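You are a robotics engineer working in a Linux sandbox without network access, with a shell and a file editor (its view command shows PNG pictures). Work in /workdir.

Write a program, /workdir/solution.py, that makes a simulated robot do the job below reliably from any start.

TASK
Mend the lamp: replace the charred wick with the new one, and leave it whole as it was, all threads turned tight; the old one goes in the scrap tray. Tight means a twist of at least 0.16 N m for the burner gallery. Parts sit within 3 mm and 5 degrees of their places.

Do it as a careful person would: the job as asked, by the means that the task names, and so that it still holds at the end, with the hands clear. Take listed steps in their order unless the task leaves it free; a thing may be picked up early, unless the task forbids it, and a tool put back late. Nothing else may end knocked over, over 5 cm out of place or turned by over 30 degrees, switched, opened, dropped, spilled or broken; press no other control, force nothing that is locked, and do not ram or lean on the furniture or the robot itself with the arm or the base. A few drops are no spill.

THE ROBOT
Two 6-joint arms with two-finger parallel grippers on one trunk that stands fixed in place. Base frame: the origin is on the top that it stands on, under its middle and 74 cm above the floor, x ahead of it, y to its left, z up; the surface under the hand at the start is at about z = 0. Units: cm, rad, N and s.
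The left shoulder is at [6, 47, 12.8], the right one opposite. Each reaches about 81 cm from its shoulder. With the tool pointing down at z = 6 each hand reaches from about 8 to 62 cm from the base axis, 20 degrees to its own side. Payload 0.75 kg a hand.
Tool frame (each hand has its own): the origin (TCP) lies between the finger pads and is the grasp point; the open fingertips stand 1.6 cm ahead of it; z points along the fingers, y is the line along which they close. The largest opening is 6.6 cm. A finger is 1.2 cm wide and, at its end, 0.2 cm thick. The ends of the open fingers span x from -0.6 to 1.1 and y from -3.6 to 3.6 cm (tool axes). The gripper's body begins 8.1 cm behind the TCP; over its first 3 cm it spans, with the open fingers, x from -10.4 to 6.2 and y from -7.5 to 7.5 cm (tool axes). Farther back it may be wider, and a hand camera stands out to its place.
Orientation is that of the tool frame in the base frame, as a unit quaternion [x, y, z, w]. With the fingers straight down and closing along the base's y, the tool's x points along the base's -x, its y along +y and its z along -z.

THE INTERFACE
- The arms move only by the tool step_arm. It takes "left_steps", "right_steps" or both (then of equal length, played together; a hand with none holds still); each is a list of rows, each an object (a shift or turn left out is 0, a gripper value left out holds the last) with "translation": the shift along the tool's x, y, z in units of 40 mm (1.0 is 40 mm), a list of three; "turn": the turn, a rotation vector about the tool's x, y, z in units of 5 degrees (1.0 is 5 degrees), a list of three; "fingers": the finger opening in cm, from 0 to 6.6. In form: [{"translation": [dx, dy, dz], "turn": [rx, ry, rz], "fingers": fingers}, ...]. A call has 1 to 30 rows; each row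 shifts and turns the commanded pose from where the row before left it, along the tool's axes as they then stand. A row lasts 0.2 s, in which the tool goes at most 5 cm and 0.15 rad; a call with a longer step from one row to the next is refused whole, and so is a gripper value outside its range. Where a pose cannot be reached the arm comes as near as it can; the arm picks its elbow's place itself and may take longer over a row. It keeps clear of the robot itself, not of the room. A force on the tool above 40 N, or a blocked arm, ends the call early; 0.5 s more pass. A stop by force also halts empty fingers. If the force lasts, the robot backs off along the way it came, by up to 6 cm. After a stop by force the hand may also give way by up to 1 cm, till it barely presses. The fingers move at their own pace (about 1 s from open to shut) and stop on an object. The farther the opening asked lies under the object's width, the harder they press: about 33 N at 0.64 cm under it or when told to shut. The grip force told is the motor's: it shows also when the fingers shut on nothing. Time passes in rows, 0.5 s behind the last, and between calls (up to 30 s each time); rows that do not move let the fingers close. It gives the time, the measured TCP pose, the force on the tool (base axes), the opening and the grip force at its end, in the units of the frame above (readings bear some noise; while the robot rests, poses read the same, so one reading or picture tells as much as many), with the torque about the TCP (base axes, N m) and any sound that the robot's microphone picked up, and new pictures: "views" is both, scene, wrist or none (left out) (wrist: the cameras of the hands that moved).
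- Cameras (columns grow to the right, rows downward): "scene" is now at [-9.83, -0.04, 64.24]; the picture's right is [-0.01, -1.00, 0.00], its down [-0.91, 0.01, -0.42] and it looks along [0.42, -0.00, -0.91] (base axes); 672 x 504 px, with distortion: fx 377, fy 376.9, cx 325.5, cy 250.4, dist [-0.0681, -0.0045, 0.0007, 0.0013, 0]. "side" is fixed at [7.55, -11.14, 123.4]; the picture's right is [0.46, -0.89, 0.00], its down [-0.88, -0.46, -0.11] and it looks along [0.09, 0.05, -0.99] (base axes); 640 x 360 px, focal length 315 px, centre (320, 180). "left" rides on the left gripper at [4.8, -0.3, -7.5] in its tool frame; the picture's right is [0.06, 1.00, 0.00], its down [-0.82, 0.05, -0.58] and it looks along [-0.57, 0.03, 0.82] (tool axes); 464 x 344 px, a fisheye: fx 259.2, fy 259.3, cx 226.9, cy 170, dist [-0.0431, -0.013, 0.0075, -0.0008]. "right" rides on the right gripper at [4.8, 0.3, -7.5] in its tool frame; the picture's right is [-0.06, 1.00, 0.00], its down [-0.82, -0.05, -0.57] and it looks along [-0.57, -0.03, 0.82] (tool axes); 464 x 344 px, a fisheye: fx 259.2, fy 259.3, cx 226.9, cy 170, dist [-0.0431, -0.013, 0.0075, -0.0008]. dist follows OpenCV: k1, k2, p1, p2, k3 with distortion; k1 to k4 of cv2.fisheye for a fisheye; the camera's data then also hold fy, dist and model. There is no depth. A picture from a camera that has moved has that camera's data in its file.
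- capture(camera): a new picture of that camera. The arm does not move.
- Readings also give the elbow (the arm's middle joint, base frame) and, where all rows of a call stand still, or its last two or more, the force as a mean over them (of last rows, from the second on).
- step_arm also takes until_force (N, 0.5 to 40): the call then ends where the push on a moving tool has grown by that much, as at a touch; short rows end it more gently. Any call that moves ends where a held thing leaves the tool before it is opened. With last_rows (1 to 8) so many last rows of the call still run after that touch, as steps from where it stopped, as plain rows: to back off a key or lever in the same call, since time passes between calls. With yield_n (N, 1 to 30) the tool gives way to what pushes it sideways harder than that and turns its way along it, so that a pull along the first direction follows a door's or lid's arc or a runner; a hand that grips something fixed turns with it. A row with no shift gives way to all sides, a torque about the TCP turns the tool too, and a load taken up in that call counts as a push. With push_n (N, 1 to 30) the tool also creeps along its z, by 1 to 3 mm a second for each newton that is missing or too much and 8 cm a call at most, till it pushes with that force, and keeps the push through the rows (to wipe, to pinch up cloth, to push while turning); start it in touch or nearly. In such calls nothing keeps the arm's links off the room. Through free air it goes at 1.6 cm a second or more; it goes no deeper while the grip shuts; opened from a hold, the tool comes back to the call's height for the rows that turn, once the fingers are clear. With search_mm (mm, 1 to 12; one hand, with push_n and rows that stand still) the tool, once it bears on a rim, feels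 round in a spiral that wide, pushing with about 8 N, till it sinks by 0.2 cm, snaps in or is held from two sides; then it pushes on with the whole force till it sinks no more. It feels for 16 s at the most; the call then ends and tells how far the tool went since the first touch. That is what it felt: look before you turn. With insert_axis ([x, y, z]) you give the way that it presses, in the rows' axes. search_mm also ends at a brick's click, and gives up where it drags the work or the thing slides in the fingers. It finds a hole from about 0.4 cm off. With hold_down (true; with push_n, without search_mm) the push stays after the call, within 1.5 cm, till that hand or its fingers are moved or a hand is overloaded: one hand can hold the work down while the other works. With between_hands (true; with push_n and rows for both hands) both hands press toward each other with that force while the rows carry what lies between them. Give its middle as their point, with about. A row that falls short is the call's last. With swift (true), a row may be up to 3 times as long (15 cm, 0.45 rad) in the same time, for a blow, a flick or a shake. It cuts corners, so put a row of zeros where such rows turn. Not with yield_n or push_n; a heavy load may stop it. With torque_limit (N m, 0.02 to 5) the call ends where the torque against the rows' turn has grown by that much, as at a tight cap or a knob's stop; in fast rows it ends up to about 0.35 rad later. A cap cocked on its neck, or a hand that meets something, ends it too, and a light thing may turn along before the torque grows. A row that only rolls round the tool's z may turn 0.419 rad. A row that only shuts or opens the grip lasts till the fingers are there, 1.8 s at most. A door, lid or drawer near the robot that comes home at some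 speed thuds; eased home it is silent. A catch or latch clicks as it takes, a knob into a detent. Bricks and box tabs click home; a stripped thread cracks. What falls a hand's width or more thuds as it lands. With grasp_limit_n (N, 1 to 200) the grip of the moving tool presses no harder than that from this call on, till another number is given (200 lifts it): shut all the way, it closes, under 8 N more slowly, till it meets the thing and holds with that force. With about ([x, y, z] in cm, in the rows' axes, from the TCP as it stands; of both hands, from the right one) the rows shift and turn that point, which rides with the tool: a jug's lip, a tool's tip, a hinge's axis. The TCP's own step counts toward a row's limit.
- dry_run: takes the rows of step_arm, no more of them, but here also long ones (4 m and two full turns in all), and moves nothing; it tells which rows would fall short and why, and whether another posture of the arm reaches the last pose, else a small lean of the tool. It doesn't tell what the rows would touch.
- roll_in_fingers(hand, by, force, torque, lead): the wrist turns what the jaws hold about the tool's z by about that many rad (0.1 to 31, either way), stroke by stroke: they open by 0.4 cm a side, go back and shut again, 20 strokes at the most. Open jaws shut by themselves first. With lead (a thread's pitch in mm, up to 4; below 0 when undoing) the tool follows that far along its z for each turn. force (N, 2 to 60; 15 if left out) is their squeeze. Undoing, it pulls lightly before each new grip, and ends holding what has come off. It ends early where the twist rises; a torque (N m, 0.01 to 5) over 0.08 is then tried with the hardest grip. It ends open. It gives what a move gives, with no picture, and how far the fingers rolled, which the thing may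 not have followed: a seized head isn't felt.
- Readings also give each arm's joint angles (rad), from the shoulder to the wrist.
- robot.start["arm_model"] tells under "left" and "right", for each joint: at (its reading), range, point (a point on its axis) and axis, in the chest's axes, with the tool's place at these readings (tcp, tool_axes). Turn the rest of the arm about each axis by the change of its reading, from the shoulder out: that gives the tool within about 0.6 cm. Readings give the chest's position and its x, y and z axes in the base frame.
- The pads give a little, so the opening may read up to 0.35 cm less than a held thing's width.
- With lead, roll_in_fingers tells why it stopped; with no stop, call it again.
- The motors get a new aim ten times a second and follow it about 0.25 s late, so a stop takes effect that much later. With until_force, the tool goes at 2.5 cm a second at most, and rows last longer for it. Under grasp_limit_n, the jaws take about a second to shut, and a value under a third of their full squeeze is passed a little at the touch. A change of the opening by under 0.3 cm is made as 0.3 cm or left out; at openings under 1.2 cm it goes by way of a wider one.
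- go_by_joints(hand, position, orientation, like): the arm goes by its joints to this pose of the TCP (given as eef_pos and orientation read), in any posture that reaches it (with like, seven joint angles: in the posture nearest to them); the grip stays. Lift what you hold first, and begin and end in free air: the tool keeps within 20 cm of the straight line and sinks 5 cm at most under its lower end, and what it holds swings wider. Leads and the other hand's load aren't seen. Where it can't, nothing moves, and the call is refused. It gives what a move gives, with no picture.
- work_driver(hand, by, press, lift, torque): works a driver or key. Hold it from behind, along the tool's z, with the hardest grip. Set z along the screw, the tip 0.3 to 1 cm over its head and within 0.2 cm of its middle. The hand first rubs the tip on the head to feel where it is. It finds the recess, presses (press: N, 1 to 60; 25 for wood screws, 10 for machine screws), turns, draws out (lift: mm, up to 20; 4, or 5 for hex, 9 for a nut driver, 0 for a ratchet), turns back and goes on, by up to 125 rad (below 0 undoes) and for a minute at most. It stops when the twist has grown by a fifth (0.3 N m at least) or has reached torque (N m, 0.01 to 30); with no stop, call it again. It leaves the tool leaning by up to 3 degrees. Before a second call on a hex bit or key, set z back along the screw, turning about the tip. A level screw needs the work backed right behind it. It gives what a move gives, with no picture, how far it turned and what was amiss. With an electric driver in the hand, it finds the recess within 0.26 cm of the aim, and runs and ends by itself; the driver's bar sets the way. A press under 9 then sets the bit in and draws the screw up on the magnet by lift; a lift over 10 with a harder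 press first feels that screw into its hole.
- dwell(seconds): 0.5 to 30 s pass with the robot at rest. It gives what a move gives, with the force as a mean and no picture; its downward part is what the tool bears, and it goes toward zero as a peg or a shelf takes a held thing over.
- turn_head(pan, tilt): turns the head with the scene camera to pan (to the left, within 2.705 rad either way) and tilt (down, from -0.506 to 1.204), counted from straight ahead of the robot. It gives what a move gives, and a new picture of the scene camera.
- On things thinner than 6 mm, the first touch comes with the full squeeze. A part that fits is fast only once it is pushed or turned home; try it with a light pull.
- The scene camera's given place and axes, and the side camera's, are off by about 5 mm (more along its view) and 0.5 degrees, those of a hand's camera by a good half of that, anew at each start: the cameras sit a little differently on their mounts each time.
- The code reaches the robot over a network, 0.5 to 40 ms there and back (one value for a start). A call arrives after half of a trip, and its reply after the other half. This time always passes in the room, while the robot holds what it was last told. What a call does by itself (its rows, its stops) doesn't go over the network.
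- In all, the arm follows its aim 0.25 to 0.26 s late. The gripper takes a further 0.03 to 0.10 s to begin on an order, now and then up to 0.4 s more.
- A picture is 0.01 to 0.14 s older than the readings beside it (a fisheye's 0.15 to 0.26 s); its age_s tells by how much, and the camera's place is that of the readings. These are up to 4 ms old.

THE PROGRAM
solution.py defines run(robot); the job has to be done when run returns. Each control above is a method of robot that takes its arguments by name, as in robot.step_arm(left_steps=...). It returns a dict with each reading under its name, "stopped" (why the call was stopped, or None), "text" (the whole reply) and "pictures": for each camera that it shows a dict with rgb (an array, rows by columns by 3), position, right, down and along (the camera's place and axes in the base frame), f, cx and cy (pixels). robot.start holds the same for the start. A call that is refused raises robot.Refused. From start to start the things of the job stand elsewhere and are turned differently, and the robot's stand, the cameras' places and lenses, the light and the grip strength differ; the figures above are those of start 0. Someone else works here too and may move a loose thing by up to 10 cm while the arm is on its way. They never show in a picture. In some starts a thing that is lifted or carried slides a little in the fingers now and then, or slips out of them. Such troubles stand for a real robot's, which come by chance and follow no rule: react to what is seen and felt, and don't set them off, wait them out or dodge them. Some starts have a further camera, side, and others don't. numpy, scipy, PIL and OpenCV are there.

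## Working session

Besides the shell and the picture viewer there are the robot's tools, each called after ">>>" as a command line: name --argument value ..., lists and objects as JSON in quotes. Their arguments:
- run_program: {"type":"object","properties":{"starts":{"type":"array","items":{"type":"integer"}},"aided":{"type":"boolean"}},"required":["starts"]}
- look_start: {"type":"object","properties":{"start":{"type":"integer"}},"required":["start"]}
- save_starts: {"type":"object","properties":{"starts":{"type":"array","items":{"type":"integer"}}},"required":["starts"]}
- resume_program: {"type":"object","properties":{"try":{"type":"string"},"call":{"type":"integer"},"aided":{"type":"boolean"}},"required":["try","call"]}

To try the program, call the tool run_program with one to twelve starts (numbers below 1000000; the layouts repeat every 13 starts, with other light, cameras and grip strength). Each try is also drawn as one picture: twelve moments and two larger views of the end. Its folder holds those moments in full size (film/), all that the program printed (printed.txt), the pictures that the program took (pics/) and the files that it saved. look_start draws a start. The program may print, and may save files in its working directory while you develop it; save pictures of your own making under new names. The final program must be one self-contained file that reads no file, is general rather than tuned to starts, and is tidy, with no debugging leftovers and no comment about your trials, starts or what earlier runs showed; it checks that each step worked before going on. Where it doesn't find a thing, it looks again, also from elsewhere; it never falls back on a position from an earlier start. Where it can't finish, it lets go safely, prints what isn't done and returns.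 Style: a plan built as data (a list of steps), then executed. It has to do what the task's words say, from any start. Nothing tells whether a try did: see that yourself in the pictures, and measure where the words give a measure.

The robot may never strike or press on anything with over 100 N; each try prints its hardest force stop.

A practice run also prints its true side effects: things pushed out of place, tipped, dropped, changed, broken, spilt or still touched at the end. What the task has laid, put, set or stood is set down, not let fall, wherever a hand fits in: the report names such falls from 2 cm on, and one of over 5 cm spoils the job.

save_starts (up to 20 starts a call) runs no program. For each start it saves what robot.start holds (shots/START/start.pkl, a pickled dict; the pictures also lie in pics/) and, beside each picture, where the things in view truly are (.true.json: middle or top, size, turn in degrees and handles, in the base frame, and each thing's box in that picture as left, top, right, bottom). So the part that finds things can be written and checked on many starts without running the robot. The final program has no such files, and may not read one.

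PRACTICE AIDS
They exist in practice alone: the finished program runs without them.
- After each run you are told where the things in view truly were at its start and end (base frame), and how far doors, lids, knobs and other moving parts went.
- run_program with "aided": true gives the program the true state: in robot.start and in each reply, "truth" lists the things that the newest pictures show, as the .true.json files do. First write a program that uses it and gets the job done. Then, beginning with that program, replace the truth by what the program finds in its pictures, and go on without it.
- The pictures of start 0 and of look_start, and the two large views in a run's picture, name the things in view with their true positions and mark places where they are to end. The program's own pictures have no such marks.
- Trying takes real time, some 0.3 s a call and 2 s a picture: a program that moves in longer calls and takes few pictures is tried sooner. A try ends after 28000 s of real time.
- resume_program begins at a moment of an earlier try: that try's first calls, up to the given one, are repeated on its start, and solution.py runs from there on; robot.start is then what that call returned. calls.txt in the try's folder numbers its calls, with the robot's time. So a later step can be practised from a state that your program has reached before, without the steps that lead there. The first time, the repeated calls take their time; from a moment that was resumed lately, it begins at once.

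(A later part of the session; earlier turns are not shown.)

```bash
cd /workdir && sed -n 400,800p src/f_job.py
```

```text
            expected = self.pose_of(part)
            grade, frame = self.way_to(part, expected)
            if grade == NO_GRIP:
                raise Trouble(f'the hand cannot get at the {part.name}')
            self.travel(arm, part.held_from(expected, frame) - STAND_OFF * frame[:, 2], frame)
            pose = self.locate(part, arm.look()) or (expected if missing else None)
            missing = pose is None
            if pose and norm(pose.at(part.grip) - expected.at(part.grip)) < 2:
                return pose, frame, grade
        raise Trouble(f'the {part.name} does not stay where it is seen')

    def grip(self, part, pose, frame, grade=PROPER):
        """Close the hand on a part, coming along the fingers."""
        arm, place = self.right, part.held_from(pose, frame)
        arm.move(place - 2.5 * frame[:, 2], frame, within=0.15)
        if part in self.loose and grade == PROPER and not self.see_part(part, arm.look()):
            arm.move(place - STAND_OFF * frame[:, 2], frame)
            raise Trouble(f'the {part.name} is no longer before the fingers')
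        arm.move(place, frame, pace=0.5, within=0.1)
        arm.jaws(0, part.squeeze)
        self.grade, self.gripped = grade, arm.opening
        if arm.opening < 0.9 or (abs(arm.opening - part.width) > 0.45 and grade != LYING):
            if part in self.mounted and part is not GALLERY:
                self.lose(part)
            raise Trouble(f'the jaws read {arm.opening} cm on the {part.name}')

    def let_go(self):
        arm = self.right
        arm.relax()
        arm.jaws(OPEN)
        place, frame = arm.pose()
        arm.move(place - 2.5 * frame[:, 2], frame, pace=0.5)
        arm.move(place - STAND_OFF * frame[:, 2], frame)

    def pull(self, most):
        """Draw upward with a force that grows to so many newtons; tells whether the gripped part came free."""
        arm = self.right
        arm.heard, (place, frame) = '', arm.pose()
        for force in np.arange(4.5, most, 1.5):
            arm.press(place + 0.04 * force * UP, frame, 0.5 * force * UP)
            if arm.pose()[0][2] > place[2] + 0.5 or arm.force[2] < -35:
                break
        if arm.heard or (arm.pose()[0][2] > place[2] + 0.5 and arm.force[2] > -15):
            return True
        arm.move(place, frame, pace=0.3, learn=False)
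        return False

    def lift(self, part, pose, most=32):
        """Lift the gripped part from that pose till it is clear; tells whether it came."""
        arm = self.right
        place, frame = arm.pose()
        if pose.stands() and norm(flat(pose.foot - self.lamp.foot)) < 3 and not self.pull(most):
            self.note(part)
            return False
        self.note(part, in_hand=pose.into(place, frame))
        lowest = balls_of(part.shape, pose)[:, 2].min() - self.lamp.foot[2]
        rise = max(part.entry + 1.5 - lowest, 1) if lowest > 5 else 2.5
        for height in np.linspace(0, rise, int(rise / 2.6) + 2)[1:]:
            if place[2] + height > arm.pose()[0][2]:
                arm.move(place + height * UP, frame, pace=0.5, within=0.2)
        self.see_held(arm.look())
        return True

    def fetch(self, part):
        """Take a part, wherever it is, and lift it clear. From a makeshift grip it is put down and taken anew."""
        for _ in range(5):
            if self.held is not part:
                pose, frame, grade = self.approach(part)
                self.grip(part, pose, frame, grade)
                if not self.lift(part, pose):
                    raise Trouble(f'the {part.name} does not come off')
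            if self.grade == PROPER:
                return
            self.put_held_down()
        raise Trouble(f'the {part.name} cannot be taken the right way')

    def set_down(self, spot, swing=0):
        """Rest the held part on a spot, by touch. How it sits in a makeshift grip is not known well."""
        arm, part, proper = self.right, self.held, self.grade == PROPER
        self.travel(arm, *self.hand_for(spot + 3.5 * UP, swing))
        self.see_held(arm.look())
        place, frame = self.hand_for(spot, swing)
        early, late = (1.2, 2.0) if proper else (3.0, max(place[2] - spot[2] - 1.8, 0.8))
        arm.move(place + (early + 0.3) * UP, frame, within=0.4)
        past = arm.feel_down(place, frame, 0.2 - early, late)
        if proper and not -early < past < late:
            raise Trouble(f'the {part.name} does not meet the bench where it should')
        self.note(part, loose=self.pose_of(part).moved(past * UP))
        self.let_go()

    def put_held_down(self):
        if self.held:
            self.set_down(*self.free_spot())

    def line_up(self, part, aside):
        """Bring the held part over the lamp's axis, both measured in the same picture."""
        arm = self.right
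        self.travel(arm, *self.hand_for(self.lamp.at(part.entry + 1.8)))
        for _ in range(3):
            picture = arm.look()
            self.see_held(picture)
            if part is not SHADE:
                self.see_lamp(arm, picture)
            place, frame = self.hand_for(self.lamp.at(part.entry + 1.5) + aside)
            off = norm(place - arm.pose()[0])
            arm.move(place, frame, pace=0.6, within=0.12)
            if off < 0.7:
                break

    def seat(self, part, aside):
        """Lower the held part onto its seat; where it catches, try again. The gallery first has to go over the wick."""
        arm, onto = self.right, self.offsets[NEW_WICK] if part is GALLERY else aside
        for nudge in NUDGES:
            self.line_up(part, onto + flat(nudge))
            over, seat = arm.pose(), self.seat_of(part).foot
            clear = part is not GALLERY or arm.feel_down(*self.hand_for(seat + onto + flat(nudge)), -1.0, -1.4) > -1.4
            if clear and arm.feel_down(*self.hand_for(seat + aside + flat(nudge)), -0.5, 1.5) > -0.5:
                return self.note(part)
            arm.move(*over, pace=0.5, learn=False)
        raise Trouble(f'the {part.name} catches on its way down')

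    def snap_home(self):
        """Press the gripped spreader down till its catch is heard."""
        arm = self.right
        arm.heard, (place, frame) = '', arm.pose()
        for force in range(8, 38, 2):
            arm.press(arm.pose()[0] * UP + flat(place), frame, -force * UP)
            if arm.heard or arm.force[2] > 34:
                break
        if not arm.heard:
            raise Trouble('the flame spreader does not snap home')

    def misfit(self, part):
        """How far (a vector) and by how many degrees a part on the lamp sits off its place."""
        arm = self.right
        for view in [None] * (part is not SHADE) + LAMP_VIEWS[:1] + LAMP_VIEWS[:1:-1]:
            picture = self.view_lamp(arm, self.lamp.foot, *view) if view else arm.look()
            if picture is None:
                continue
            lamp = self.see_lamp(arm, picture)
            if part is SHADE:
                cover = [(each.shape, lamp.moved(each.home * lamp.axis)) for each in (SHADE, GALLERY)]
                self.lamp = fit_shape(picture, BASE, lamp, cover, 6, (1, 1, 0.05), 0.2).upright(13.5)
                seen = fit_shape(picture, part.shape, self.seat_of(part), [(BASE, self.lamp)], 8, (1, 1, 0.05), 3)
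            else:
                seen = self.see_part(part, picture)
            if seen and seen.share > 0.55:
                return part.middle(seen) - part.middle(self.seat_of(part)), seen.tilt()
        raise Trouble(f'the {part.name} is not seen on the lamp')

    def stroke(self, sense):
        """Take the gallery with the wrist rolled right back; gives a function that turns it to an angle."""
        arm = self.right
        self.steady_lamp()
        for _ in range(2):
            before, frame = self.lamp, tool_frame(arm.chain.heading(self.lamp.foot), 0, -sense * STROKE)
            self.travel(arm, self.seat_of(GALLERY).at(GALLERY.grip + STAND_OFF), frame)
            self.see_lamp(arm, arm.look())
            if norm(self.lamp.foot - before.foot) < 1.5:
                break
        self.grip(GALLERY, self.seat_of(GALLERY), frame)
        (place, frame), unwound, height = arm.pose(), self.unwound, self.seat_of(GALLERY).foot[2]

        def turn_to(angle):
            self.unwound = unwound - sense * angle
            rise = self.seat_of(GALLERY).foot[2] - height
            arm.follow(arm.line(place + rise * UP, frame @ turn_by(np.radians(sense * angle) * UP), 1.5), learn=False)
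            return sense * arm.torque[2]

        return turn_to

    # ------------------------------------------------------------ the steps

    def survey(self):
        self.scan(Picture(self.robot.start['pictures']['scene']))
        for arm in (self.left, self.right):
            arm.swing(arm.q)
            arm.jaws(OPEN)
            self.stand_clear(arm)
        for picture in self.overviews():
            self.bench = None
            self.scan(picture)
            if self.lamp and self.tray and self.leaflet and NEW_WICK in self.loose:
                return
        raise Trouble('the lamp, the scrap tray, the leaflet and the new wick are not all found')

    def calibrate(self, side):
        """Look at the lamp from several sides to learn how the arm truly stands."""
        arm, views, landmark = getattr(self, side), [], self.lamp.at(18)
        for view in LAMP_VIEWS:
            picture = self.view_lamp(arm, landmark, *view)
            if picture is None:
                continue
            if not views:
                arm.find_mount(picture)
                picture = arm.placed(picture)
            guesses = [Pose(flat(landmark) + rise * UP, UP) for rise in (0, -1.5, 1.5)]
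            seen = sight(picture, WHOLE_LAMP, guesses, 4 if views else 7, (), 1.0, 6)
            if seen.share > 0.6:
                views.append((arm.q, Pose(seen.at(18), seen.axis).into(*arm.pose())))
                found = arm.calibrate(views, landmark)
        if len(views) < 3:
            raise Trouble(f'the {side} camera does not see the lamp')
        if arm is self.right:
            self.lamp = Pose(flat(found), UP)
        self.stand_clear(arm)

    def steady_lamp(self):
        """Press the open left fingers on the lamp's foot, astride its stem, unless they still press there."""
        arm = self.left
        if self.steadied and norm(self.steadied[0] - self.lamp.foot) < 0.8 and self.steadied[1] is arm.order:
            return
        self.free_lamp()
        for _ in range(2):
            place, frame = self.way_to_foot()
            self.travel(arm, place, frame)
            foot = self.see_lamp(arm, arm.look()).upright(4).foot
            if norm(foot - self.lamp.foot) < 2.5:
                break
            self.lamp = Pose(flat(foot), UP)
        place = foot + HOLD_HEIGHT * UP - HOLD_SHORT * flat(frame[:, 2]) / norm(frame[:2, 2]) - frame @ FINGERTIP
        self.steadied = (self.lamp.foot, None)
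        arm.move(place + 0.5 * UP - 2.5 * frame[:, 2], frame, within=0.15)
        arm.move(place + 0.7 * UP, frame, pace=0.5, within=0.12)
        if abs(arm.feel_down(place, frame, -0.6, 0.8)) > 0.6:
            raise Trouble("the left fingers do not meet the lamp's foot")
        for share in (0.5, 0.8, 1.0):
            arm.press(arm.pose()[0] * UP + flat(place), frame, -share * HOLD_FORCE * UP)
        if arm.force[2] < 0.6 * HOLD_FORCE:
            raise Trouble("the left fingers do not press on the lamp's foot")
        self.steadied = (self.lamp.foot, arm.order)

    def free_lamp(self):
        arm = self.left
        if self.steadied:
            self.steadied = None
            arm.relax()
            place, frame = arm.pose()
            arm.move(place + 0.5 * UP - 2.5 * frame[:, 2], frame, pace=0.5, learn=False)
            arm.move(place - 7 * frame[:, 2], frame)

    def leave_lamp(self):
        self.free_lamp()
        self.stand_clear(self.left)

    def put_aside(self, part):
        self.fetch(part)
        self.scan(next(self.overviews()))
        self.put_held_down()
        if not self.locate(part, self.right.look()):
            raise Trouble(f'the {part.name} does not stand where it was put')

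    def unscrew(self, part):
        """Turn the gallery off its thread, and lift it."""
        while part in self.mounted:
            if self.unwound > 360 * (THREAD_TURNS + 4):
                raise Trouble('the gallery does not come off its thread')
            turn_to = self.stroke(-1)
            for angle in [10, 20] + list(range(30, 2 * STROKE + 1, 30)):
                if turn_to(angle) > 1.2:
                    raise Trouble('the gallery resists')
            pose = Pose(self.right.pose()[0] - part.grip * UP, UP)
            if self.unwound < 360 * THREAD_TURNS + 60 or not self.lift(part, pose, 12):
                self.let_go()

    def scrap(self, part):
        """Stand a part in the middle of the scrap tray, unless it is seen in the tray."""
        for _ in range(3):
            picture = None if self.held else self.view_tray()
            if part in self.loose and not self.locate(part, picture):
                self.search_for(part)
            if part in self.loose and norm(flat(part.middle(self.loose[part])) - self.tray[0]) < 5:
                return
            self.fetch(part)
            self.scan(next(self.overviews()))
            self.set_down(self.tray[0] + TRAY_FLOOR * UP)
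        raise Trouble(f'the {part.name} is not seen in the scrap tray')

    def put_on(self, part):
        """Seat a part on the lamp and measure how it sits; if badly, seat it anew."""
        aside = -part.drift * level(self.right.chain.heading(self.lamp.foot))
        for _ in range(3):
            self.fetch(part)
            if part is GALLERY:
                self.unwound = 360 * THREAD_TURNS
            if part is SPREADER:
                self.steady_lamp()
            self.seat(part, aside)
            if part is SPREADER:
                self.snap_home()
            self.let_go()
            off, tilt = self.misfit(part)
            self.offsets[part] = np.clip(flat(off), -0.15, 0.15)
            print(f'  it sits {10 * norm(off):.1f} mm and {tilt:.1f} degrees off its place')
            if norm(off) < part.slack and tilt < 3:
                return
            aside -= np.clip(flat(off), -0.25, 0.25)
        if norm(off) > 0.3 or tilt > 5:
            raise Trouble(f'the {part.name} does not sit in its place')

    def tighten(self, part):
        """Screw the gallery down till the twist has grown by TIGHT over what it takes to run."""
        running, twist = [], 0.0
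        while twist < TIGHT:
            if self.unwound < -360 * 3:
                raise Trouble('the gallery does not get tight')
            turn_to, angle = self.stroke(1), 0
            while angle < 2 * STROKE and twist < TIGHT:
                angle += 2 if twist > 0.1 or angle < 10 else 5 if self.unwound < 150 else 10
                running.append(turn_to(angle))
                twist = running[-1] - np.clip(np.median(running), 0.1, 0.2)
            self.let_go()
        early, self.unwound = self.unwound > 360, 0.0
        off, tilt = self.misfit(part)
        print(f'  the twist is {twist:.2f} N m; it sits {10 * norm(off):.1f} mm and {tilt:.1f} degrees off its place')
        if early or norm(off) > 0.3 or tilt > 5:
            raise Trouble('the gallery has stuck before its seat')

    def finish(self):
        self.stand_clear(self.right)

    # ------------------------------------------------------------ troubles

    def recover(self):
        """After a trouble: get the right hand free, trust its grip no more, and look the bench over."""
        arm, part = self.right, self.held
        arm.relax()
        if self.has_dropped():
            self.lose(part)
        self.grade = max(self.grade, STANDING)
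        if not (self.held and self.lift(part, self.pose_of(part))) and arm.opening < OPEN - 0.2:
            self.let_go()
        if self.steadied:
            self.steadied = (self.lamp.foot, None)
        if arm.adrift:
            self.stand_clear(arm)
            arm.swing(arm.order)
        self.scan(next(self.overviews()))


PLAN = [
    ('find the things', Job.survey),
    ('gauge the right arm', Job.calibrate, 'right'),
    ('gauge the left arm', Job.calibrate, 'left'),
    ('take the shade off', Job.put_aside, SHADE),
    ('take the chimney off', Job.put_aside, CHIMNEY),
    ("hold the lamp's foot", Job.steady_lamp),
    ('pull the flame spreader out', Job.put_aside, SPREADER),
    ('unscrew the burner gallery', Job.unscrew, GALLERY),
    ('put the burner gallery aside', Job.put_aside, GALLERY),
    ('put the charred wick in the scrap tray', Job.scrap, OLD_WICK),
    ('fit the new wick', Job.put_on, NEW_WICK),
    ('put the burner gallery on', Job.put_on, GALLERY),
    ('screw the burner gallery tight', Job.tighten, GALLERY),
    ('press the flame spreader in', Job.put_on, SPREADER),
    ("let go of the lamp's foot", Job.leave_lamp),
    ('put the chimney on', Job.put_on, CHIMNEY),
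    ('put the shade on', Job.put_on, SHADE),
    ('see that the charred wick is still in the tray', Job.scrap, OLD_WICK),
    ('stand clear', Job.finish),
]
GIVING_UP = [
    ('put down what is in the hand', Job.put_held_down),
    ("let go of the lamp's foot", Job.leave_lamp),
    ('stand clear', Job.finish),
]
ATTEMPTS = 6


def tried(job, action, *arguments):
    try:
        action(job, *arguments)
        return True
    except (Trouble, job.robot.Refused) as trouble:
        print(f'  {trouble}')
        return False


def carry_out(job, title, action, *arguments):
    """Do one step, with fresh attempts where it fails; tells whether it is done."""
    print(title)
    for _ in range(ATTEMPTS):
        if tried(job, action, *arguments):
            return True
        tried(job, Job.recover)
    return False


def run(robot):
    job = Job(robot)
    for index, step in enumerate(PLAN):
        if not carry_out(job, *step):
            for last_step in GIVING_UP:
                carry_out(job, *last_step)
            print('NOT DONE:', '; '.join(title for title, *_ in PLAN[index:]))
            return
    print('The lamp is mended.')
```

```bash
cd /workdir && cat src/d_arm.py; cat dev/t35.py
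```

```text
# ---------------------------------------------------------------- the arms

JOINTS = [0, 1, 3, 4, 5, 6]                                  # the third of the seven readings is no joint
PLAY = np.array([5.0, 7.5, 8.0, 2.0, 2.5, 3.5]) * 1e-3       # rad by which friction holds a joint behind its order
LEAST_MOVE = np.array([1.0, 0.9, 1.2, 2.0, 2.0, 4.0]) * 1e-3
STIFFNESS = np.array([200, 250, 200, 80, 80, 10]) * 100.0    # N cm for a rad
STRAIGHT = 0.2                                               # rad: rows cannot steer a wrist that is bent less
OPEN = 6.6

# The inner edge of a finger as its camera sees it, and the outlines of what it hides (tool frame, jaws shut).
FINGER_EDGE = np.array([(1.604, 1.971, -2.2), (0.886, 0.028, 1.704), (-0.11, -0.005, 1.615), (-2.562, 0.69, -5.0)])
FINGER_OUTLINES = [np.vstack([FINGER_EDGE, [(-3.1, 0.85, -6.6), (-3, 4, -7), (1.8, 2.9, -4)]]),
                   np.array([(2.1, 0.9, -3.2), (2.1, 3.2, -3.2), (2.1, 3.4, -4.8), (0, 4, -7.2), (-3, 4, -7.2),
                             (-3, 0.9, -7.2)])]

# Balls (x, y, z, radius) that fill a finger and the rest of the hand, in the tool frame.
FINGER_BALLS = np.array([(0.4, 0.2, 1.1, 0.7), (0.2, 0.7, -0.6, 1.2), (0, 1.2, -2.6, 1.8), (-1, 1.4, -5.2, 1.9),
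                         (1, 1.4, -5.2, 1.9)])
HAND_BALLS = np.array([(-0.3, y, -8.7, 2.1) for y in (-5.8, -3, 0, 3, 5.8)]
                      + [(4.7, y, -8.4, 1.8) for y in (-1, 1)] + [(3.8, 0, -10.5, 2.0)]
                      + [(x, 0, -11.5, 2.7) for x in (-5, -8.2)] + [(0, 0, z, 3.8) for z in (-13, -16.5, -20)])


class Chain:
    """The kinematics of one arm; joint angles may come in batches."""

    def __init__(self, start, side):
        model = {key: np.array(value) for key, value in start['arm_model'][side].items()}
        chest, axes = np.array(start['chest position']), np.array(start['chest axes'])
        self.zero, self.range = model['at'][JOINTS], model['range'][JOINTS]
        self.points, self.axes = model['point'][JOINTS] @ axes + chest, model['axis'][JOINTS] @ axes
        self.axes /= norm(self.axes, axis=1, keepdims=True)
        self.skews = np.cross(np.eye(3), self.axes[:, None])
        self.tcp = model['tcp'] @ axes + chest
        self.tool = Rotation.from_matrix((model['tool_axes'] @ axes).T).as_matrix()
        self.shoulder, self.sense = self.points[1], np.sign(self.axes[0, 2])

    def corrected(self, errors):
        """The chain with six joint offsets and a turn of the tool."""
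        other = copy.copy(self)
        other.zero, other.tool = self.zero - errors[:6], self.tool @ turn_by(errors[6:9])
        return other

    def links(self, q):
        """The tool's place and frame, and a point and the axis of each joint."""
        angle = (q - self.zero)[..., None, None]
        turns = np.eye(3) + np.sin(angle) * self.skews + (1 - np.cos(angle)) * self.skews @ self.skews
        frame, shift, points, axes = turns[..., 0, :, :] * 0 + np.eye(3), 0.0, [], []
        for i in range(6):
            points.append(frame @ self.points[i] + shift)
            axes.append(frame @ self.axes[i])
            frame = frame @ turns[..., i, :, :]
            shift = points[-1] - frame @ self.points[i]
        return frame @ self.tcp + shift, frame @ self.tool, np.stack(points, -2), np.stack(axes, -2)

    def pose(self, q):
        return self.links(q)[:2]

    def heading(self, point):
        away = point - self.shoulder
        return np.degrees(np.arctan2(away[..., 1], away[..., 0]))

    def solve(self, place, frame, q, locked=()):
        """Joint angles for a pose, from q on, and by how much (cm) they miss it."""
        for _ in range(40):
            tcp, tool, points, axes = self.links(q)
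            miss = np.concatenate([place - tcp, 20 * turn_of(frame @ np.swapaxes(tool, -1, -2))], -1)
            jac = np.concatenate([np.cross(axes, tcp[..., None, :] - points), 20 * axes], -1)
            jac[..., list(locked), :] = 0
            step = np.linalg.solve(jac @ np.swapaxes(jac, -1, -2) + 0.5 * np.eye(6), jac @ miss[..., None])[..., 0]
            most = np.abs(step).max(-1, keepdims=True)
            q = np.clip(q + step / np.maximum(1, most / 0.3), self.range[:, 0] + 0.02, self.range[:, 1] - 0.02)
            if most.max() < 2e-5:
                break
        return q, norm(miss, axis=-1)

    def posture(self, place, frame):
        """Joint angles for a pose with the elbow up and the forearm unrolled, and their miss."""
        heading = np.radians(self.heading(place - 20 * frame[..., 2]))
        twist = heading - np.arctan2(-frame[..., 0, 1], frame[..., 1, 1]) + np.pi
        q = np.zeros(heading.shape + (6,)) + [0, 0, 1.2, 0, 1.2, 0]
        q[..., 0], q[..., 5] = self.sense * heading, self.sense * (twist % (2 * np.pi) - np.pi)
        return self.solve(place, frame, self.solve(place, frame, q, locked=[3])[0])

    def balls(self, q, opening, load=()):
        """Centres and radii of balls that fill the forearm, the hand and its load."""
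        tcp, tool, points, _ = self.links(q)
        finger = FINGER_BALLS + [0, opening / 2, 0, 0]
        local = np.vstack([finger, finger * [1, -1, 1, 1], HAND_BALLS, np.reshape(load, (-1, 4))])
        hand = tcp[..., None, :] + local[:, :3] @ np.swapaxes(tool, -1, -2)
        elbow, wrist = points[..., 2:3, :], (tcp - 20 * tool[..., 2])[..., None, :]
        forearm = elbow + np.linspace(0, 0.85, 6)[:, None] * (wrist - elbow)
        return np.concatenate([hand, forearm], -2), np.r_[local[:, 3], np.full(6, 4.5)]


class Arm:
    """One arm, steered by its joints so that their friction is made up for."""

    def __init__(self, robot, side):
        self.robot, self.side, self.other = robot, side, None
        self.motor = self.chain = Chain(robot.start, side)
        self.errors, self.heard = np.zeros(9), ''
        self.friction = np.c_[np.zeros(6), PLAY]                 # per joint: bias and play of its order
        self.doubt = np.array([np.diag([0.004, 0.25 * play]) ** 2 for play in PLAY])
        self.dead_ends = []                                      # poses at which it has fallen short
        self.read(robot.start)
        self.order, self.adrift = self.q, False                  # adrift: the robot's order is only roughly known
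        camera, (tcp, tool) = Picture(robot.start['pictures'][side]), self.motor.pose(self.q)
        self.mount = (tool.T @ (camera.place - tcp), tool.T @ camera.frame)

    def read(self, reply):
        own = {key[len(self.side) + 1:]: value for key, value in reply.items() if key.startswith(self.side + '_')}
        tool = Rotation.from_quat(own['orientation']).as_matrix()
        self.q = self.motor.solve(np.array(own['eef_pos']), tool, np.array(own['joint angles'])[JOINTS])[0]
        self.opening, self.torque = own['gripper_width'], np.array(own['torque'])
        self.force = np.array(own.get('mean force', own['contact_force']))
        self.heard += str(reply.get('heard') or '')
        if reply.get('stopped'):
            self.order = self.q

    def heed(self, reply):
        self.read(reply)
        self.other.read(reply)
        if reply['stopped']:
            raise Trouble(f"the {self.side} arm was stopped: {reply['stopped']}")
        return reply

    def send(self, rows, **options):
        """Play rows. Where one falls short, the rest are lost and the order has to be given anew."""
        reply = None
        for first in range(0, len(rows), 30):
            reply = self.heed(self.robot.step_arm(**{self.side + '_steps': rows[first:first + 30]}, **options))
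            if any('out of reach' in key for key in reply):
                self.dead_ends.append(self.pose())
                self.order, self.adrift = self.q, True
                self.swing(self.q)
                raise Trouble(f'the {self.side} arm falls short of its way')
        return reply

    def swing(self, order):
        """Go to an order by the joints, which also makes the robot's own order the same as this one."""
        place, frame = self.motor.pose(order)
        reply = self.robot.go_by_joints(hand=self.side, position=place.tolist(), like=np.insert(order, 2, 0).tolist(),
                                        orientation=Rotation.from_matrix(frame).as_quat().tolist())
        self.order, self.adrift = order, False
        self.heed(reply)

    def pose(self):
        return self.chain.pose(self.q)

    def rows_to(self, order):
        """The rows that take the standing order to a new one."""
        count = int(np.abs(order - self.order).sum() / 0.14) + 1
        while True:
            places, frames = self.motor.pose(np.linspace(self.order, order, count + 1))
            shifts = np.einsum('nij,ni->nj', frames[:-1], np.diff(places, axis=0))
            if norm(shifts, axis=1).max() < 4.5:
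                break
            count += 1
        turns = np.degrees(turn_of(np.swapaxes(frames[:-1], 1, 2) @ frames[1:]))
        self.order = order
        return [{'translation': shift.tolist(), 'turn': turn.tolist()} for shift, turn in zip(shifts / 4, turns / 5)]

    def follow(self, path, learn=True):
        """Go through a list of joint angles. In free air, learn from where the joints come to rest."""
        start = aim = self.q
        way, rows = np.zeros(6), []
        for q in path:
            moves = np.abs(q - aim) > LEAST_MOVE
            way, aim = np.where(moves, np.sign(q - aim), way), np.where(moves, q, aim)
            order = aim + self.friction[:, 0] + way * self.friction[:, 1]
            if min(abs(order[4]), np.sign(order[4]) * self.order[4]) > STRAIGHT:
                rows += self.rows_to(order)
            elif abs(order[4]) > STRAIGHT or q is path[-1]:
                self.send(rows)
                self.swing(order)
                rows = []
        self.send(rows + [{}, {}])
        if np.abs(self.q - self.order).max() > 0.3:
            self.swing(self.q)
            raise Trouble(f'the {self.side} arm does not follow')
        if learn:
            self.doubt[:, 0, 0] += 4e-4 ** 2 + 3e-3 ** 2 * np.abs(self.q - start).sum()
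            basis = np.c_[np.ones(6), way] * np.abs(way)[:, None]
            spread = np.einsum('jab,jb->ja', self.doubt, basis)
            gain = spread / ((spread * basis).sum(1, keepdims=True) + 2e-3 ** 2)
            self.friction += gain * np.clip(aim - self.q, -0.01, 0.01)[:, None]
            self.doubt -= gain[:, :, None] * spread[:, None, :]

    def relax(self):
        self.follow([self.q], learn=False)

    def line(self, place, frame, pace):
        """Joint angles along the straight way to a pose, `pace` cm a row."""
        tcp, tool = self.pose()
        turn = turn_of(tool.T @ frame)
        count = int(max(norm(place - tcp), 15 * norm(turn)) / pace) + 1
        path = [self.q]
        for share in np.arange(1, count + 1) / count:
            q, miss = self.chain.solve(tcp + share * (place - tcp), tool @ turn_by(share * turn), path[-1])
            if miss > 0.6:
                raise Trouble(f'the {self.side} arm cannot reach {np.round(place)}')
            path.append(q)
        return path[1:]

    def move(self, place, frame=None, pace=1.2, within=0.3, learn=True):
        """Go straight to a pose, and correct till the tool is within so many cm."""
        frame = self.pose()[1] if frame is None else frame
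        for _ in range(5):
            self.follow(self.line(place, frame, pace), learn)
            tcp, tool = self.pose()
            if norm(tcp - place) < within and np.degrees(norm(turn_of(tool.T @ frame))) < 0.3 + 3 * within:
                break
        if norm(tcp - place) > 1.5:
            raise Trouble(f'the {self.side} arm does not get to {np.round(place)}')

    def feel_down(self, goal, frame, touch, beyond):
        """Step down through the goal till something resists, or `beyond` it; tells how far past it the tool got.

        Nothing is expected in its way till `touch` cm past the goal (negative: before it)."""
        ahead = past = goal[2] - self.pose()[0][2]
        while past < beyond:
            ahead += 0.2
            self.follow([self.chain.solve(goal - ahead * UP, frame, self.q)[0]], learn=ahead < touch)
            past = goal[2] - self.pose()[0][2]
            if self.force[2] + 10 * (ahead - past) > (12 if ahead < touch else 9.5):
                break
        return past

    def press(self, place, frame, force):
        """Order the soft joints so far beyond a pose that the tool, if it is held there, presses with a force."""
        q = self.chain.solve(place, frame, self.q)[0]
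        tcp, _, points, axes = self.chain.links(q)
        self.follow([q + np.cross(axes, tcp - points) @ force / STIFFNESS], learn=False)

    def jaws(self, opening, squeeze=200):
        self.send([{'fingers': float(min(opening, OPEN))}], grasp_limit_n=squeeze)
        self.send([{}, {}])
        self.doubt[:, 0, 0] += 2e-3 ** 2

    def look(self):
        """A picture of the hand's camera, placed by the corrected chain, with the fingers masked."""
        picture = Picture(self.send([{}], views='wrist')['pictures'][self.side])
        picture.q, picture.opening = self.q, self.opening
        return self.placed(picture)

    def placed(self, picture):
        v, u = np.indices(picture.hidden.shape)
        mask = (np.hypot(u - picture.centre[0], v - picture.centre[1]) > 0.95 * picture.focal[0]).astype(np.uint8)
        for corners in FINGER_OUTLINES:
            corners = corners + [0, picture.opening / 2, 0]
            border = np.linspace(corners, np.roll(corners, -1, 0), 8, axis=1).reshape(-1, 3)
            for mirror in (1, -1):
                pixels = picture.seen_from(*self.mount).pixels(border * [1, mirror, 1])
                cv2.fillPoly(mask, [np.round(pixels).astype(np.int32)], 1)
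        picture.hidden = cv2.dilate(mask, np.ones((7, 7), np.uint8)) > 0
        tcp, tool = self.chain.pose(picture.q)
        return picture.seen_from(tcp + tool @ self.mount[0], tool @ self.mount[1])

    def find_mount(self, picture):
        """Correct the camera's place on the hand by the fingers' edges in a picture."""
        points, tangents = [], []
        for mirror in (1, -1):
            corners = (FINGER_EDGE + [0, picture.opening / 2, 0]) * [1, mirror, 1]
            for a, b, span in zip(corners, corners[1:], [(0.3, 0.95, 16), (0.2, 0.8, 8), (0.04, 0.9, 24)]):
                points += [a + share * (b - a) for share in np.linspace(*span)]
                tangents += [mirror * (a - b)] * span[2]
        points, count, (place, frame) = np.array(points), len(points), self.mount
        normals = normals_of(picture.seen_from(place, frame), points, np.array(tangents))

        def pixels(x):
            return picture.seen_from(place + x[:3], frame @ turn_by(x[3:])).pixels(points)

        dim = cv2.GaussianBlur(np.minimum(picture.rgb.max(2), 100).astype(np.float32), (0, 0), 1.5)
        shifts = np.stack(np.meshgrid(*[np.arange(-0.8, 0.81, 0.16)] * 3), -1).reshape(-1, 1, 3)
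        tried = picture.seen_from(place, frame).pixels(points - shifts)
        contrast = (sample(dim, tried + 2 * normals) - sample(dim, tried - 2 * normals)).mean(1)
        x = np.r_[shifts[contrast.argmax(), 0], 0, 0, 0]
        for reach in (5, 4, 3, 2, 2):
            edges = Edges(points, pixels(x), normals, np.tile(GREY, (count, 1)), np.zeros(count, bool))
            targets, strength = seek_edges(picture.blurred(0.6), edges, reach, 6)
            x = least_squares(lambda x: np.r_[((pixels(x) - targets) * normals).sum(1) * (strength > 0) / 0.4,
                                              x / np.repeat([0.3, 0.005], 3)], x, count, 2, reach)
        self.mount = (place + x[:3], frame @ turn_by(x[3:]))

    def calibrate(self, views, landmark):
        """Fit the joints' offsets to views (q, Pose in the tool frame) of one upright point; tells where that lies."""
        q = np.array([q for q, _ in views])
        points, axes = np.array([(seen.foot, seen.axis) for _, seen in views]).transpose(1, 0, 2)[..., None]
        spreads = np.r_[0.04, 0.015, 0.015, [0.05] * 3, [0.005] * 3, 0.5, 0.5]

        def residuals(x):
            tcp, tool = self.motor.corrected(x).pose(q)
            off = tcp + (tool @ points)[..., 0] - landmark - flat(x[9:])
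            return np.r_[off.ravel() / 0.1, (tool @ axes)[:, :2].ravel() / 0.004, x / spreads]

        x = least_squares(residuals, np.r_[self.errors, 0, 0], 5 * len(views), 6, 2.5)
        if np.abs(residuals(x)[:3 * len(views)]).max() > 8:
            raise Trouble(f'the views of the {self.side} camera do not agree')
        self.errors, self.chain = x[:9], self.motor.corrected(x)
        return landmark + flat(x[9:])


from mock import *
import re, collections
np.set_printoptions(precision=1,suppress=True,linewidth=200)
st,tr=shot(24); job=P.Job(Robot(st)); ch=job.left.chain
D=pickle.load(open(glob.glob('/workdir/runs/072*/dry.pkl')[0],'rb'))
Q=np.array([d[0] for d in D]); bad=np.array(['17' in d[2].split('(')[0] and 'body' in d[2] for d in D]); c,r=ch.balls(Q,6.6)
G=P.Room().clearance(c,r,False)
print('trunk gap:',*[f"{lo}:{((G>=lo)&(G<lo+.5)).sum()}/{bad[(G>=lo)&(G<lo+.5)].sum()}" for lo in np.arange(-1,7,.5)], 'far',(G>=7).sum(),bad[G>=7].sum())
print('failing pose',P.Room().clearance(*ch.balls(np.array([1.435,0.536,1.915,-0.038,-0.377,-0.023]),6.6),False))
scanned(24,job,st,tr); S['job']=job; S['quiet']=1
for a in (job.left,job.right): job.stand_clear(a)
job.lamp=P.Pose(np.array([16.4,-13.2,0]),UP); job.mounted=[P.OLD_WICK,P.GALLERY,P.SPREADER]
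job.loose.update({P.SHADE:P.Pose(np.array([35.9,-.1,0]),UP),P.CHIMNEY:P.Pose(np.array([26.5,9.5,0]),UP)})
for hover in (0,1):
    if hover: job.right.q=job.right.chain.posture(np.array([26.06,7.52,18.39]),P.tool_frame(70,20))[0]
    room=job.room(job.left,['lamp']); out=[]
    for swing in range(-16,41,4):
        az=ch.heading(job.lamp.foot)+swing; f=P.tool_frame(az,P.HOLD_LEAN); inw=P.level(az)
        pl=job.lamp.foot+[P.HOLD_HEIGHT*UP-P.HOLD_SHORT*inw,4*UP-10*inw]-f@P.FINGERTIP
        q=ch.posture(pl,np.array([f]*2))[0]
        out.append(f"{swing}:{job.ease(job.left,pl,np.array([f]*2),room,False).min():.1f}/{P.Room().clearance(*ch.balls(q,6.6),False).min():.1f}")
    print(*out)
```

```bash
cd /workdir/dev && cat mk.sh && cat ed.py && timeout 300 python t35.py; cat mock.py | head -150
```

```text
#!/bin/bash
# usage: [EXTRA=file] mk.sh [final | RESUME-path|- [LAST [VERBOSE]]]
cd /workdir
if [ "$1" = final ]; then cat src/*.py > solution.py; exit; fi
R=None; [ -n "$1" ] && [ "$1" != - ] && R="'/workdir/runs/$1'"
{ cat src/*.py; echo; echo "RESUME, LAST, VERBOSE = $R, ${2:-None}, ${3:-0}"; cat dev/harness.py; [ -n "$EXTRA" ] && cat $EXTRA; } > solution.py
python -c "import ast;ast.parse(open('solution.py').read())"
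def edit(f, pairs):
    p='/workdir/src/'+f; s=open(p).read()
    for a,b in pairs:
        if isinstance(a,tuple):
            i=s.index(a[0]); j=s.index(a[1],i); s=s[:i]+b+s[j:]
        else:
            assert s.count(a)==1,(f,a,s.count(a)); s=s.replace(a,b)
    open(p,'w').write(s)
trunk gap: -1.0:27/13 -0.5:30/2 0.0:21/0 0.5:25/0 1.0:25/0 1.5:22/0 2.0:21/0 2.5:22/0 3.0:24/0 3.5:20/0 4.0:26/0 4.5:34/0 5.0:26/0 5.5:29/0 6.0:23/0 6.5:24/0 far 0 0
failing pose -0.0795339057808726
-16:0.5/4.5 -12:0.7/3.6 -8:1.3/2.9 -4:2.2/2.2 0:1.6/1.6 4:0.8/0.8 8:-0.6/-0.6 12:-1.9/-1.9 16:-3.1/-3.1 20:-3.9/-3.9 24:-3.9/-3.9 28:-3.9/-3.9 32:-4.2/-4.2 36:-5.1/-5.1 40:-5.7/-5.7
-16:0.3/4.5 -12:0.7/3.6 -8:1.3/2.9 -4:2.2/2.2 0:1.6/1.6 4:0.8/0.8 8:-0.6/-0.6 12:-1.9/-1.9 16:-3.1/-3.1 20:-3.9/-3.9 24:-3.9/-3.9 28:-3.9/-3.9 32:-4.2/-4.2 36:-5.1/-5.1 40:-5.7/-5.7
"""kinematic dry run of the plan on saved starts"""
from lib import *
import os, time, traceback
P=load_src(); UP=P.UP; norm=np.linalg.norm
def shot(s):
    st=pickle.load(open(f'/workdir/shots/{s}/start.pkl','rb'))
    return st,{t['name']:t for f in glob.glob(f'/workdir/shots/{s}/pics/*.true.json') for t in json.load(open(f))['things']}
class Robot:
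    class Refused(Exception): pass
    def __init__(self,st): self.start=st
_scan=P.Job.scan
def scanned(s,job,st,tr,fresh=False):
    f=f'/workdir/shots/{s}/scan2.pkl'
    if fresh or not os.path.exists(f):
        _scan(job,P.Picture(st['pictures']['scene']))
        w=job.loose.get(P.NEW_WICK)
        pickle.dump((job.lamp and job.lamp.foot,job.bench,job.leaflet,job.tray,job.holder and job.holder.foot,w and w.foot),open(f,'wb'))
    lamp,job.bench,job.leaflet,job.tray,h,w=pickle.load(open(f,'rb'))
    job.lamp=None if lamp is None else P.Pose(lamp,UP); job.holder=None if h is None else P.Pose(h,UP)
    if w is not None: job.loose[P.NEW_WICK]=P.Pose(w,UP)
S=dict(rows=0,log=[])
def follow(self,path,learn=True):
    S['rows']+=len(path)+4.5; self.q=self.order=path[-1].copy(); self.force=np.array([0,0,20.]); self.torque=np.array([0,0,.15+(S['job'].unwound<0)*.4])
def jaws(self,o,squeeze=200):
    self.opening=o if o else (S['part'].width if self.side=='right' else 0); S['rows']+=12
def feel(self,goal,frame,touch,beyond):
    self.follow(self.line(goal-min(beyond+.1,0)*UP,frame,.2)); return min(beyond+.1,0.)
def press(self,place,frame,force): self.heard='x'
P.Arm.follow=follow; P.Arm.jaws=jaws; P.Arm.look=lambda s:'pic'; P.Arm.feel_down=feel; P.Arm.press=press
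P.Job.see_lamp=lambda s,a,p:s.lamp
P.Job.see_part=lambda s,part,*a,**k:P.Sighting(*list(vars(s.pose_of(part)).values())[:2],100,1.)
P.fit_shape=lambda pic,sh,pose,*a,f=P.fit_shape,**k:P.Sighting(pose.foot,pose.axis,100,1.) if pic=='pic' else f(pic,sh,pose,*a,**k)
P.Job.scan=lambda s,p:None; P.Job.overviews=lambda s:iter(['pic'])
_ft=P.Job.find_tray; P.Job.find_tray=lambda s,p:True if p=='pic' else _ft(s,p)
P.print=lambda *a:None
_grip=P.Job.grip
def grip(s,part,*a): S['part']=part; _grip(s,part,*a)
P.Job.grip=grip
_route=P.plan_route
def route(arm,goal,room,load):
    t=time.time(); S['last']=(arm,goal,room,load); r=_route(arm,goal,room,load)
    if r is None or S.get('quiet'): return r
    path=np.array(P.eased_path(arm.q,r,1.0)); g=room.clearance(*arm.chain.balls(path,arm.opening,load))
    S['log'].append(f"{arm.side[0]}{len(r)}:{g.min():.1f}"+(f"/{time.time()-t:.0f}s" if time.time()-t>2 else '')); return r
P.plan_route=route
_spot=P.Job.free_spot
def spot(s):
    t=time.time(); S['quiet']=1; r=_spot(s); S['quiet']=0; S['log'].append(f'spot({r[0][0]:.0f},{r[0][1]:.0f},s{r[1]})'+(f'/{time.time()-t:.0f}s' if time.time()-t>4 else '')); return r
P.Job.free_spot=spot
_way=P.Job.way_to
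def way(s,part,pose,*a):
    g,f=_way(s,part,pose,*a)
    if not S.get('quiet'): S['log'].append('way(none)' if f is None else f"way(g{g},l{np.degrees(np.arctan2(-f[2,0],-f[2,2])):.0f},s{(np.degrees(np.arctan2(-f[0,1],f[1,1]))-s.right.chain.heading(pose.foot)+180)%360-180:.0f})")
    return g,f
P.Job.way_to=way
def play(s,verbose=True,fresh=False,change=None):
    st,tr=shot(s); job=P.Job(Robot(st)); scanned(s,job,st,tr,fresh); S['job']=job; S['rows']=0
    e=lambda a,n:None if a is None else (a[:2]-np.array(tr[n]['centre'][:2])).round(1) if n in tr else a[:2]
    w=job.loose.get(P.NEW_WICK)
    print('START',s,'lamp',job.lamp and job.lamp.foot[:2],e(job.lamp and job.lamp.foot,'lamp base'),'wick',e(w and w.foot,'new wick'),'tray',e(job.tray and job.tray[0],'scrap tray'),'holder',e(job.holder and job.holder.foot,'wooden holder'),'leaflet',job.leaflet)
    if w is None: job.loose[P.NEW_WICK]=P.Pose(P.flat(tr['new wick']['centre']),UP)
    if job.tray is None: job.tray=[P.flat(tr['scrap tray']['centre']),tr['scrap tray']['yaw']]
    for index,(title,action,*args) in enumerate(P.PLAN):
        S['log']=[]
        if change: change(job,index)
        try:
            if action is P.Job.survey:
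                for a in (job.left,job.right): job.stand_clear(a)
            elif action is P.Job.calibrate:
                a=getattr(job,args[0]); n=sum(job.view_lamp(a,job.lamp.at(18),*v) is not None for v in P.LAMP_VIEWS)
                S['log'].append(f'views={n}'); job.stand_clear(a)
            else: action(job,*args)
        except P.Trouble as t:
            print('  FAIL',title,t,' '.join(S['log'])); return False
        if verbose: print('  ',title[:28].ljust(28),' '.join(S['log']))
    print('   ok',int(S['rows']*.2),'s'); return True
if __name__=='__main__':
    for s in sys.argv[2:]: play(int(s),'v' in sys.argv[1],'f' in sys.argv[1])
```

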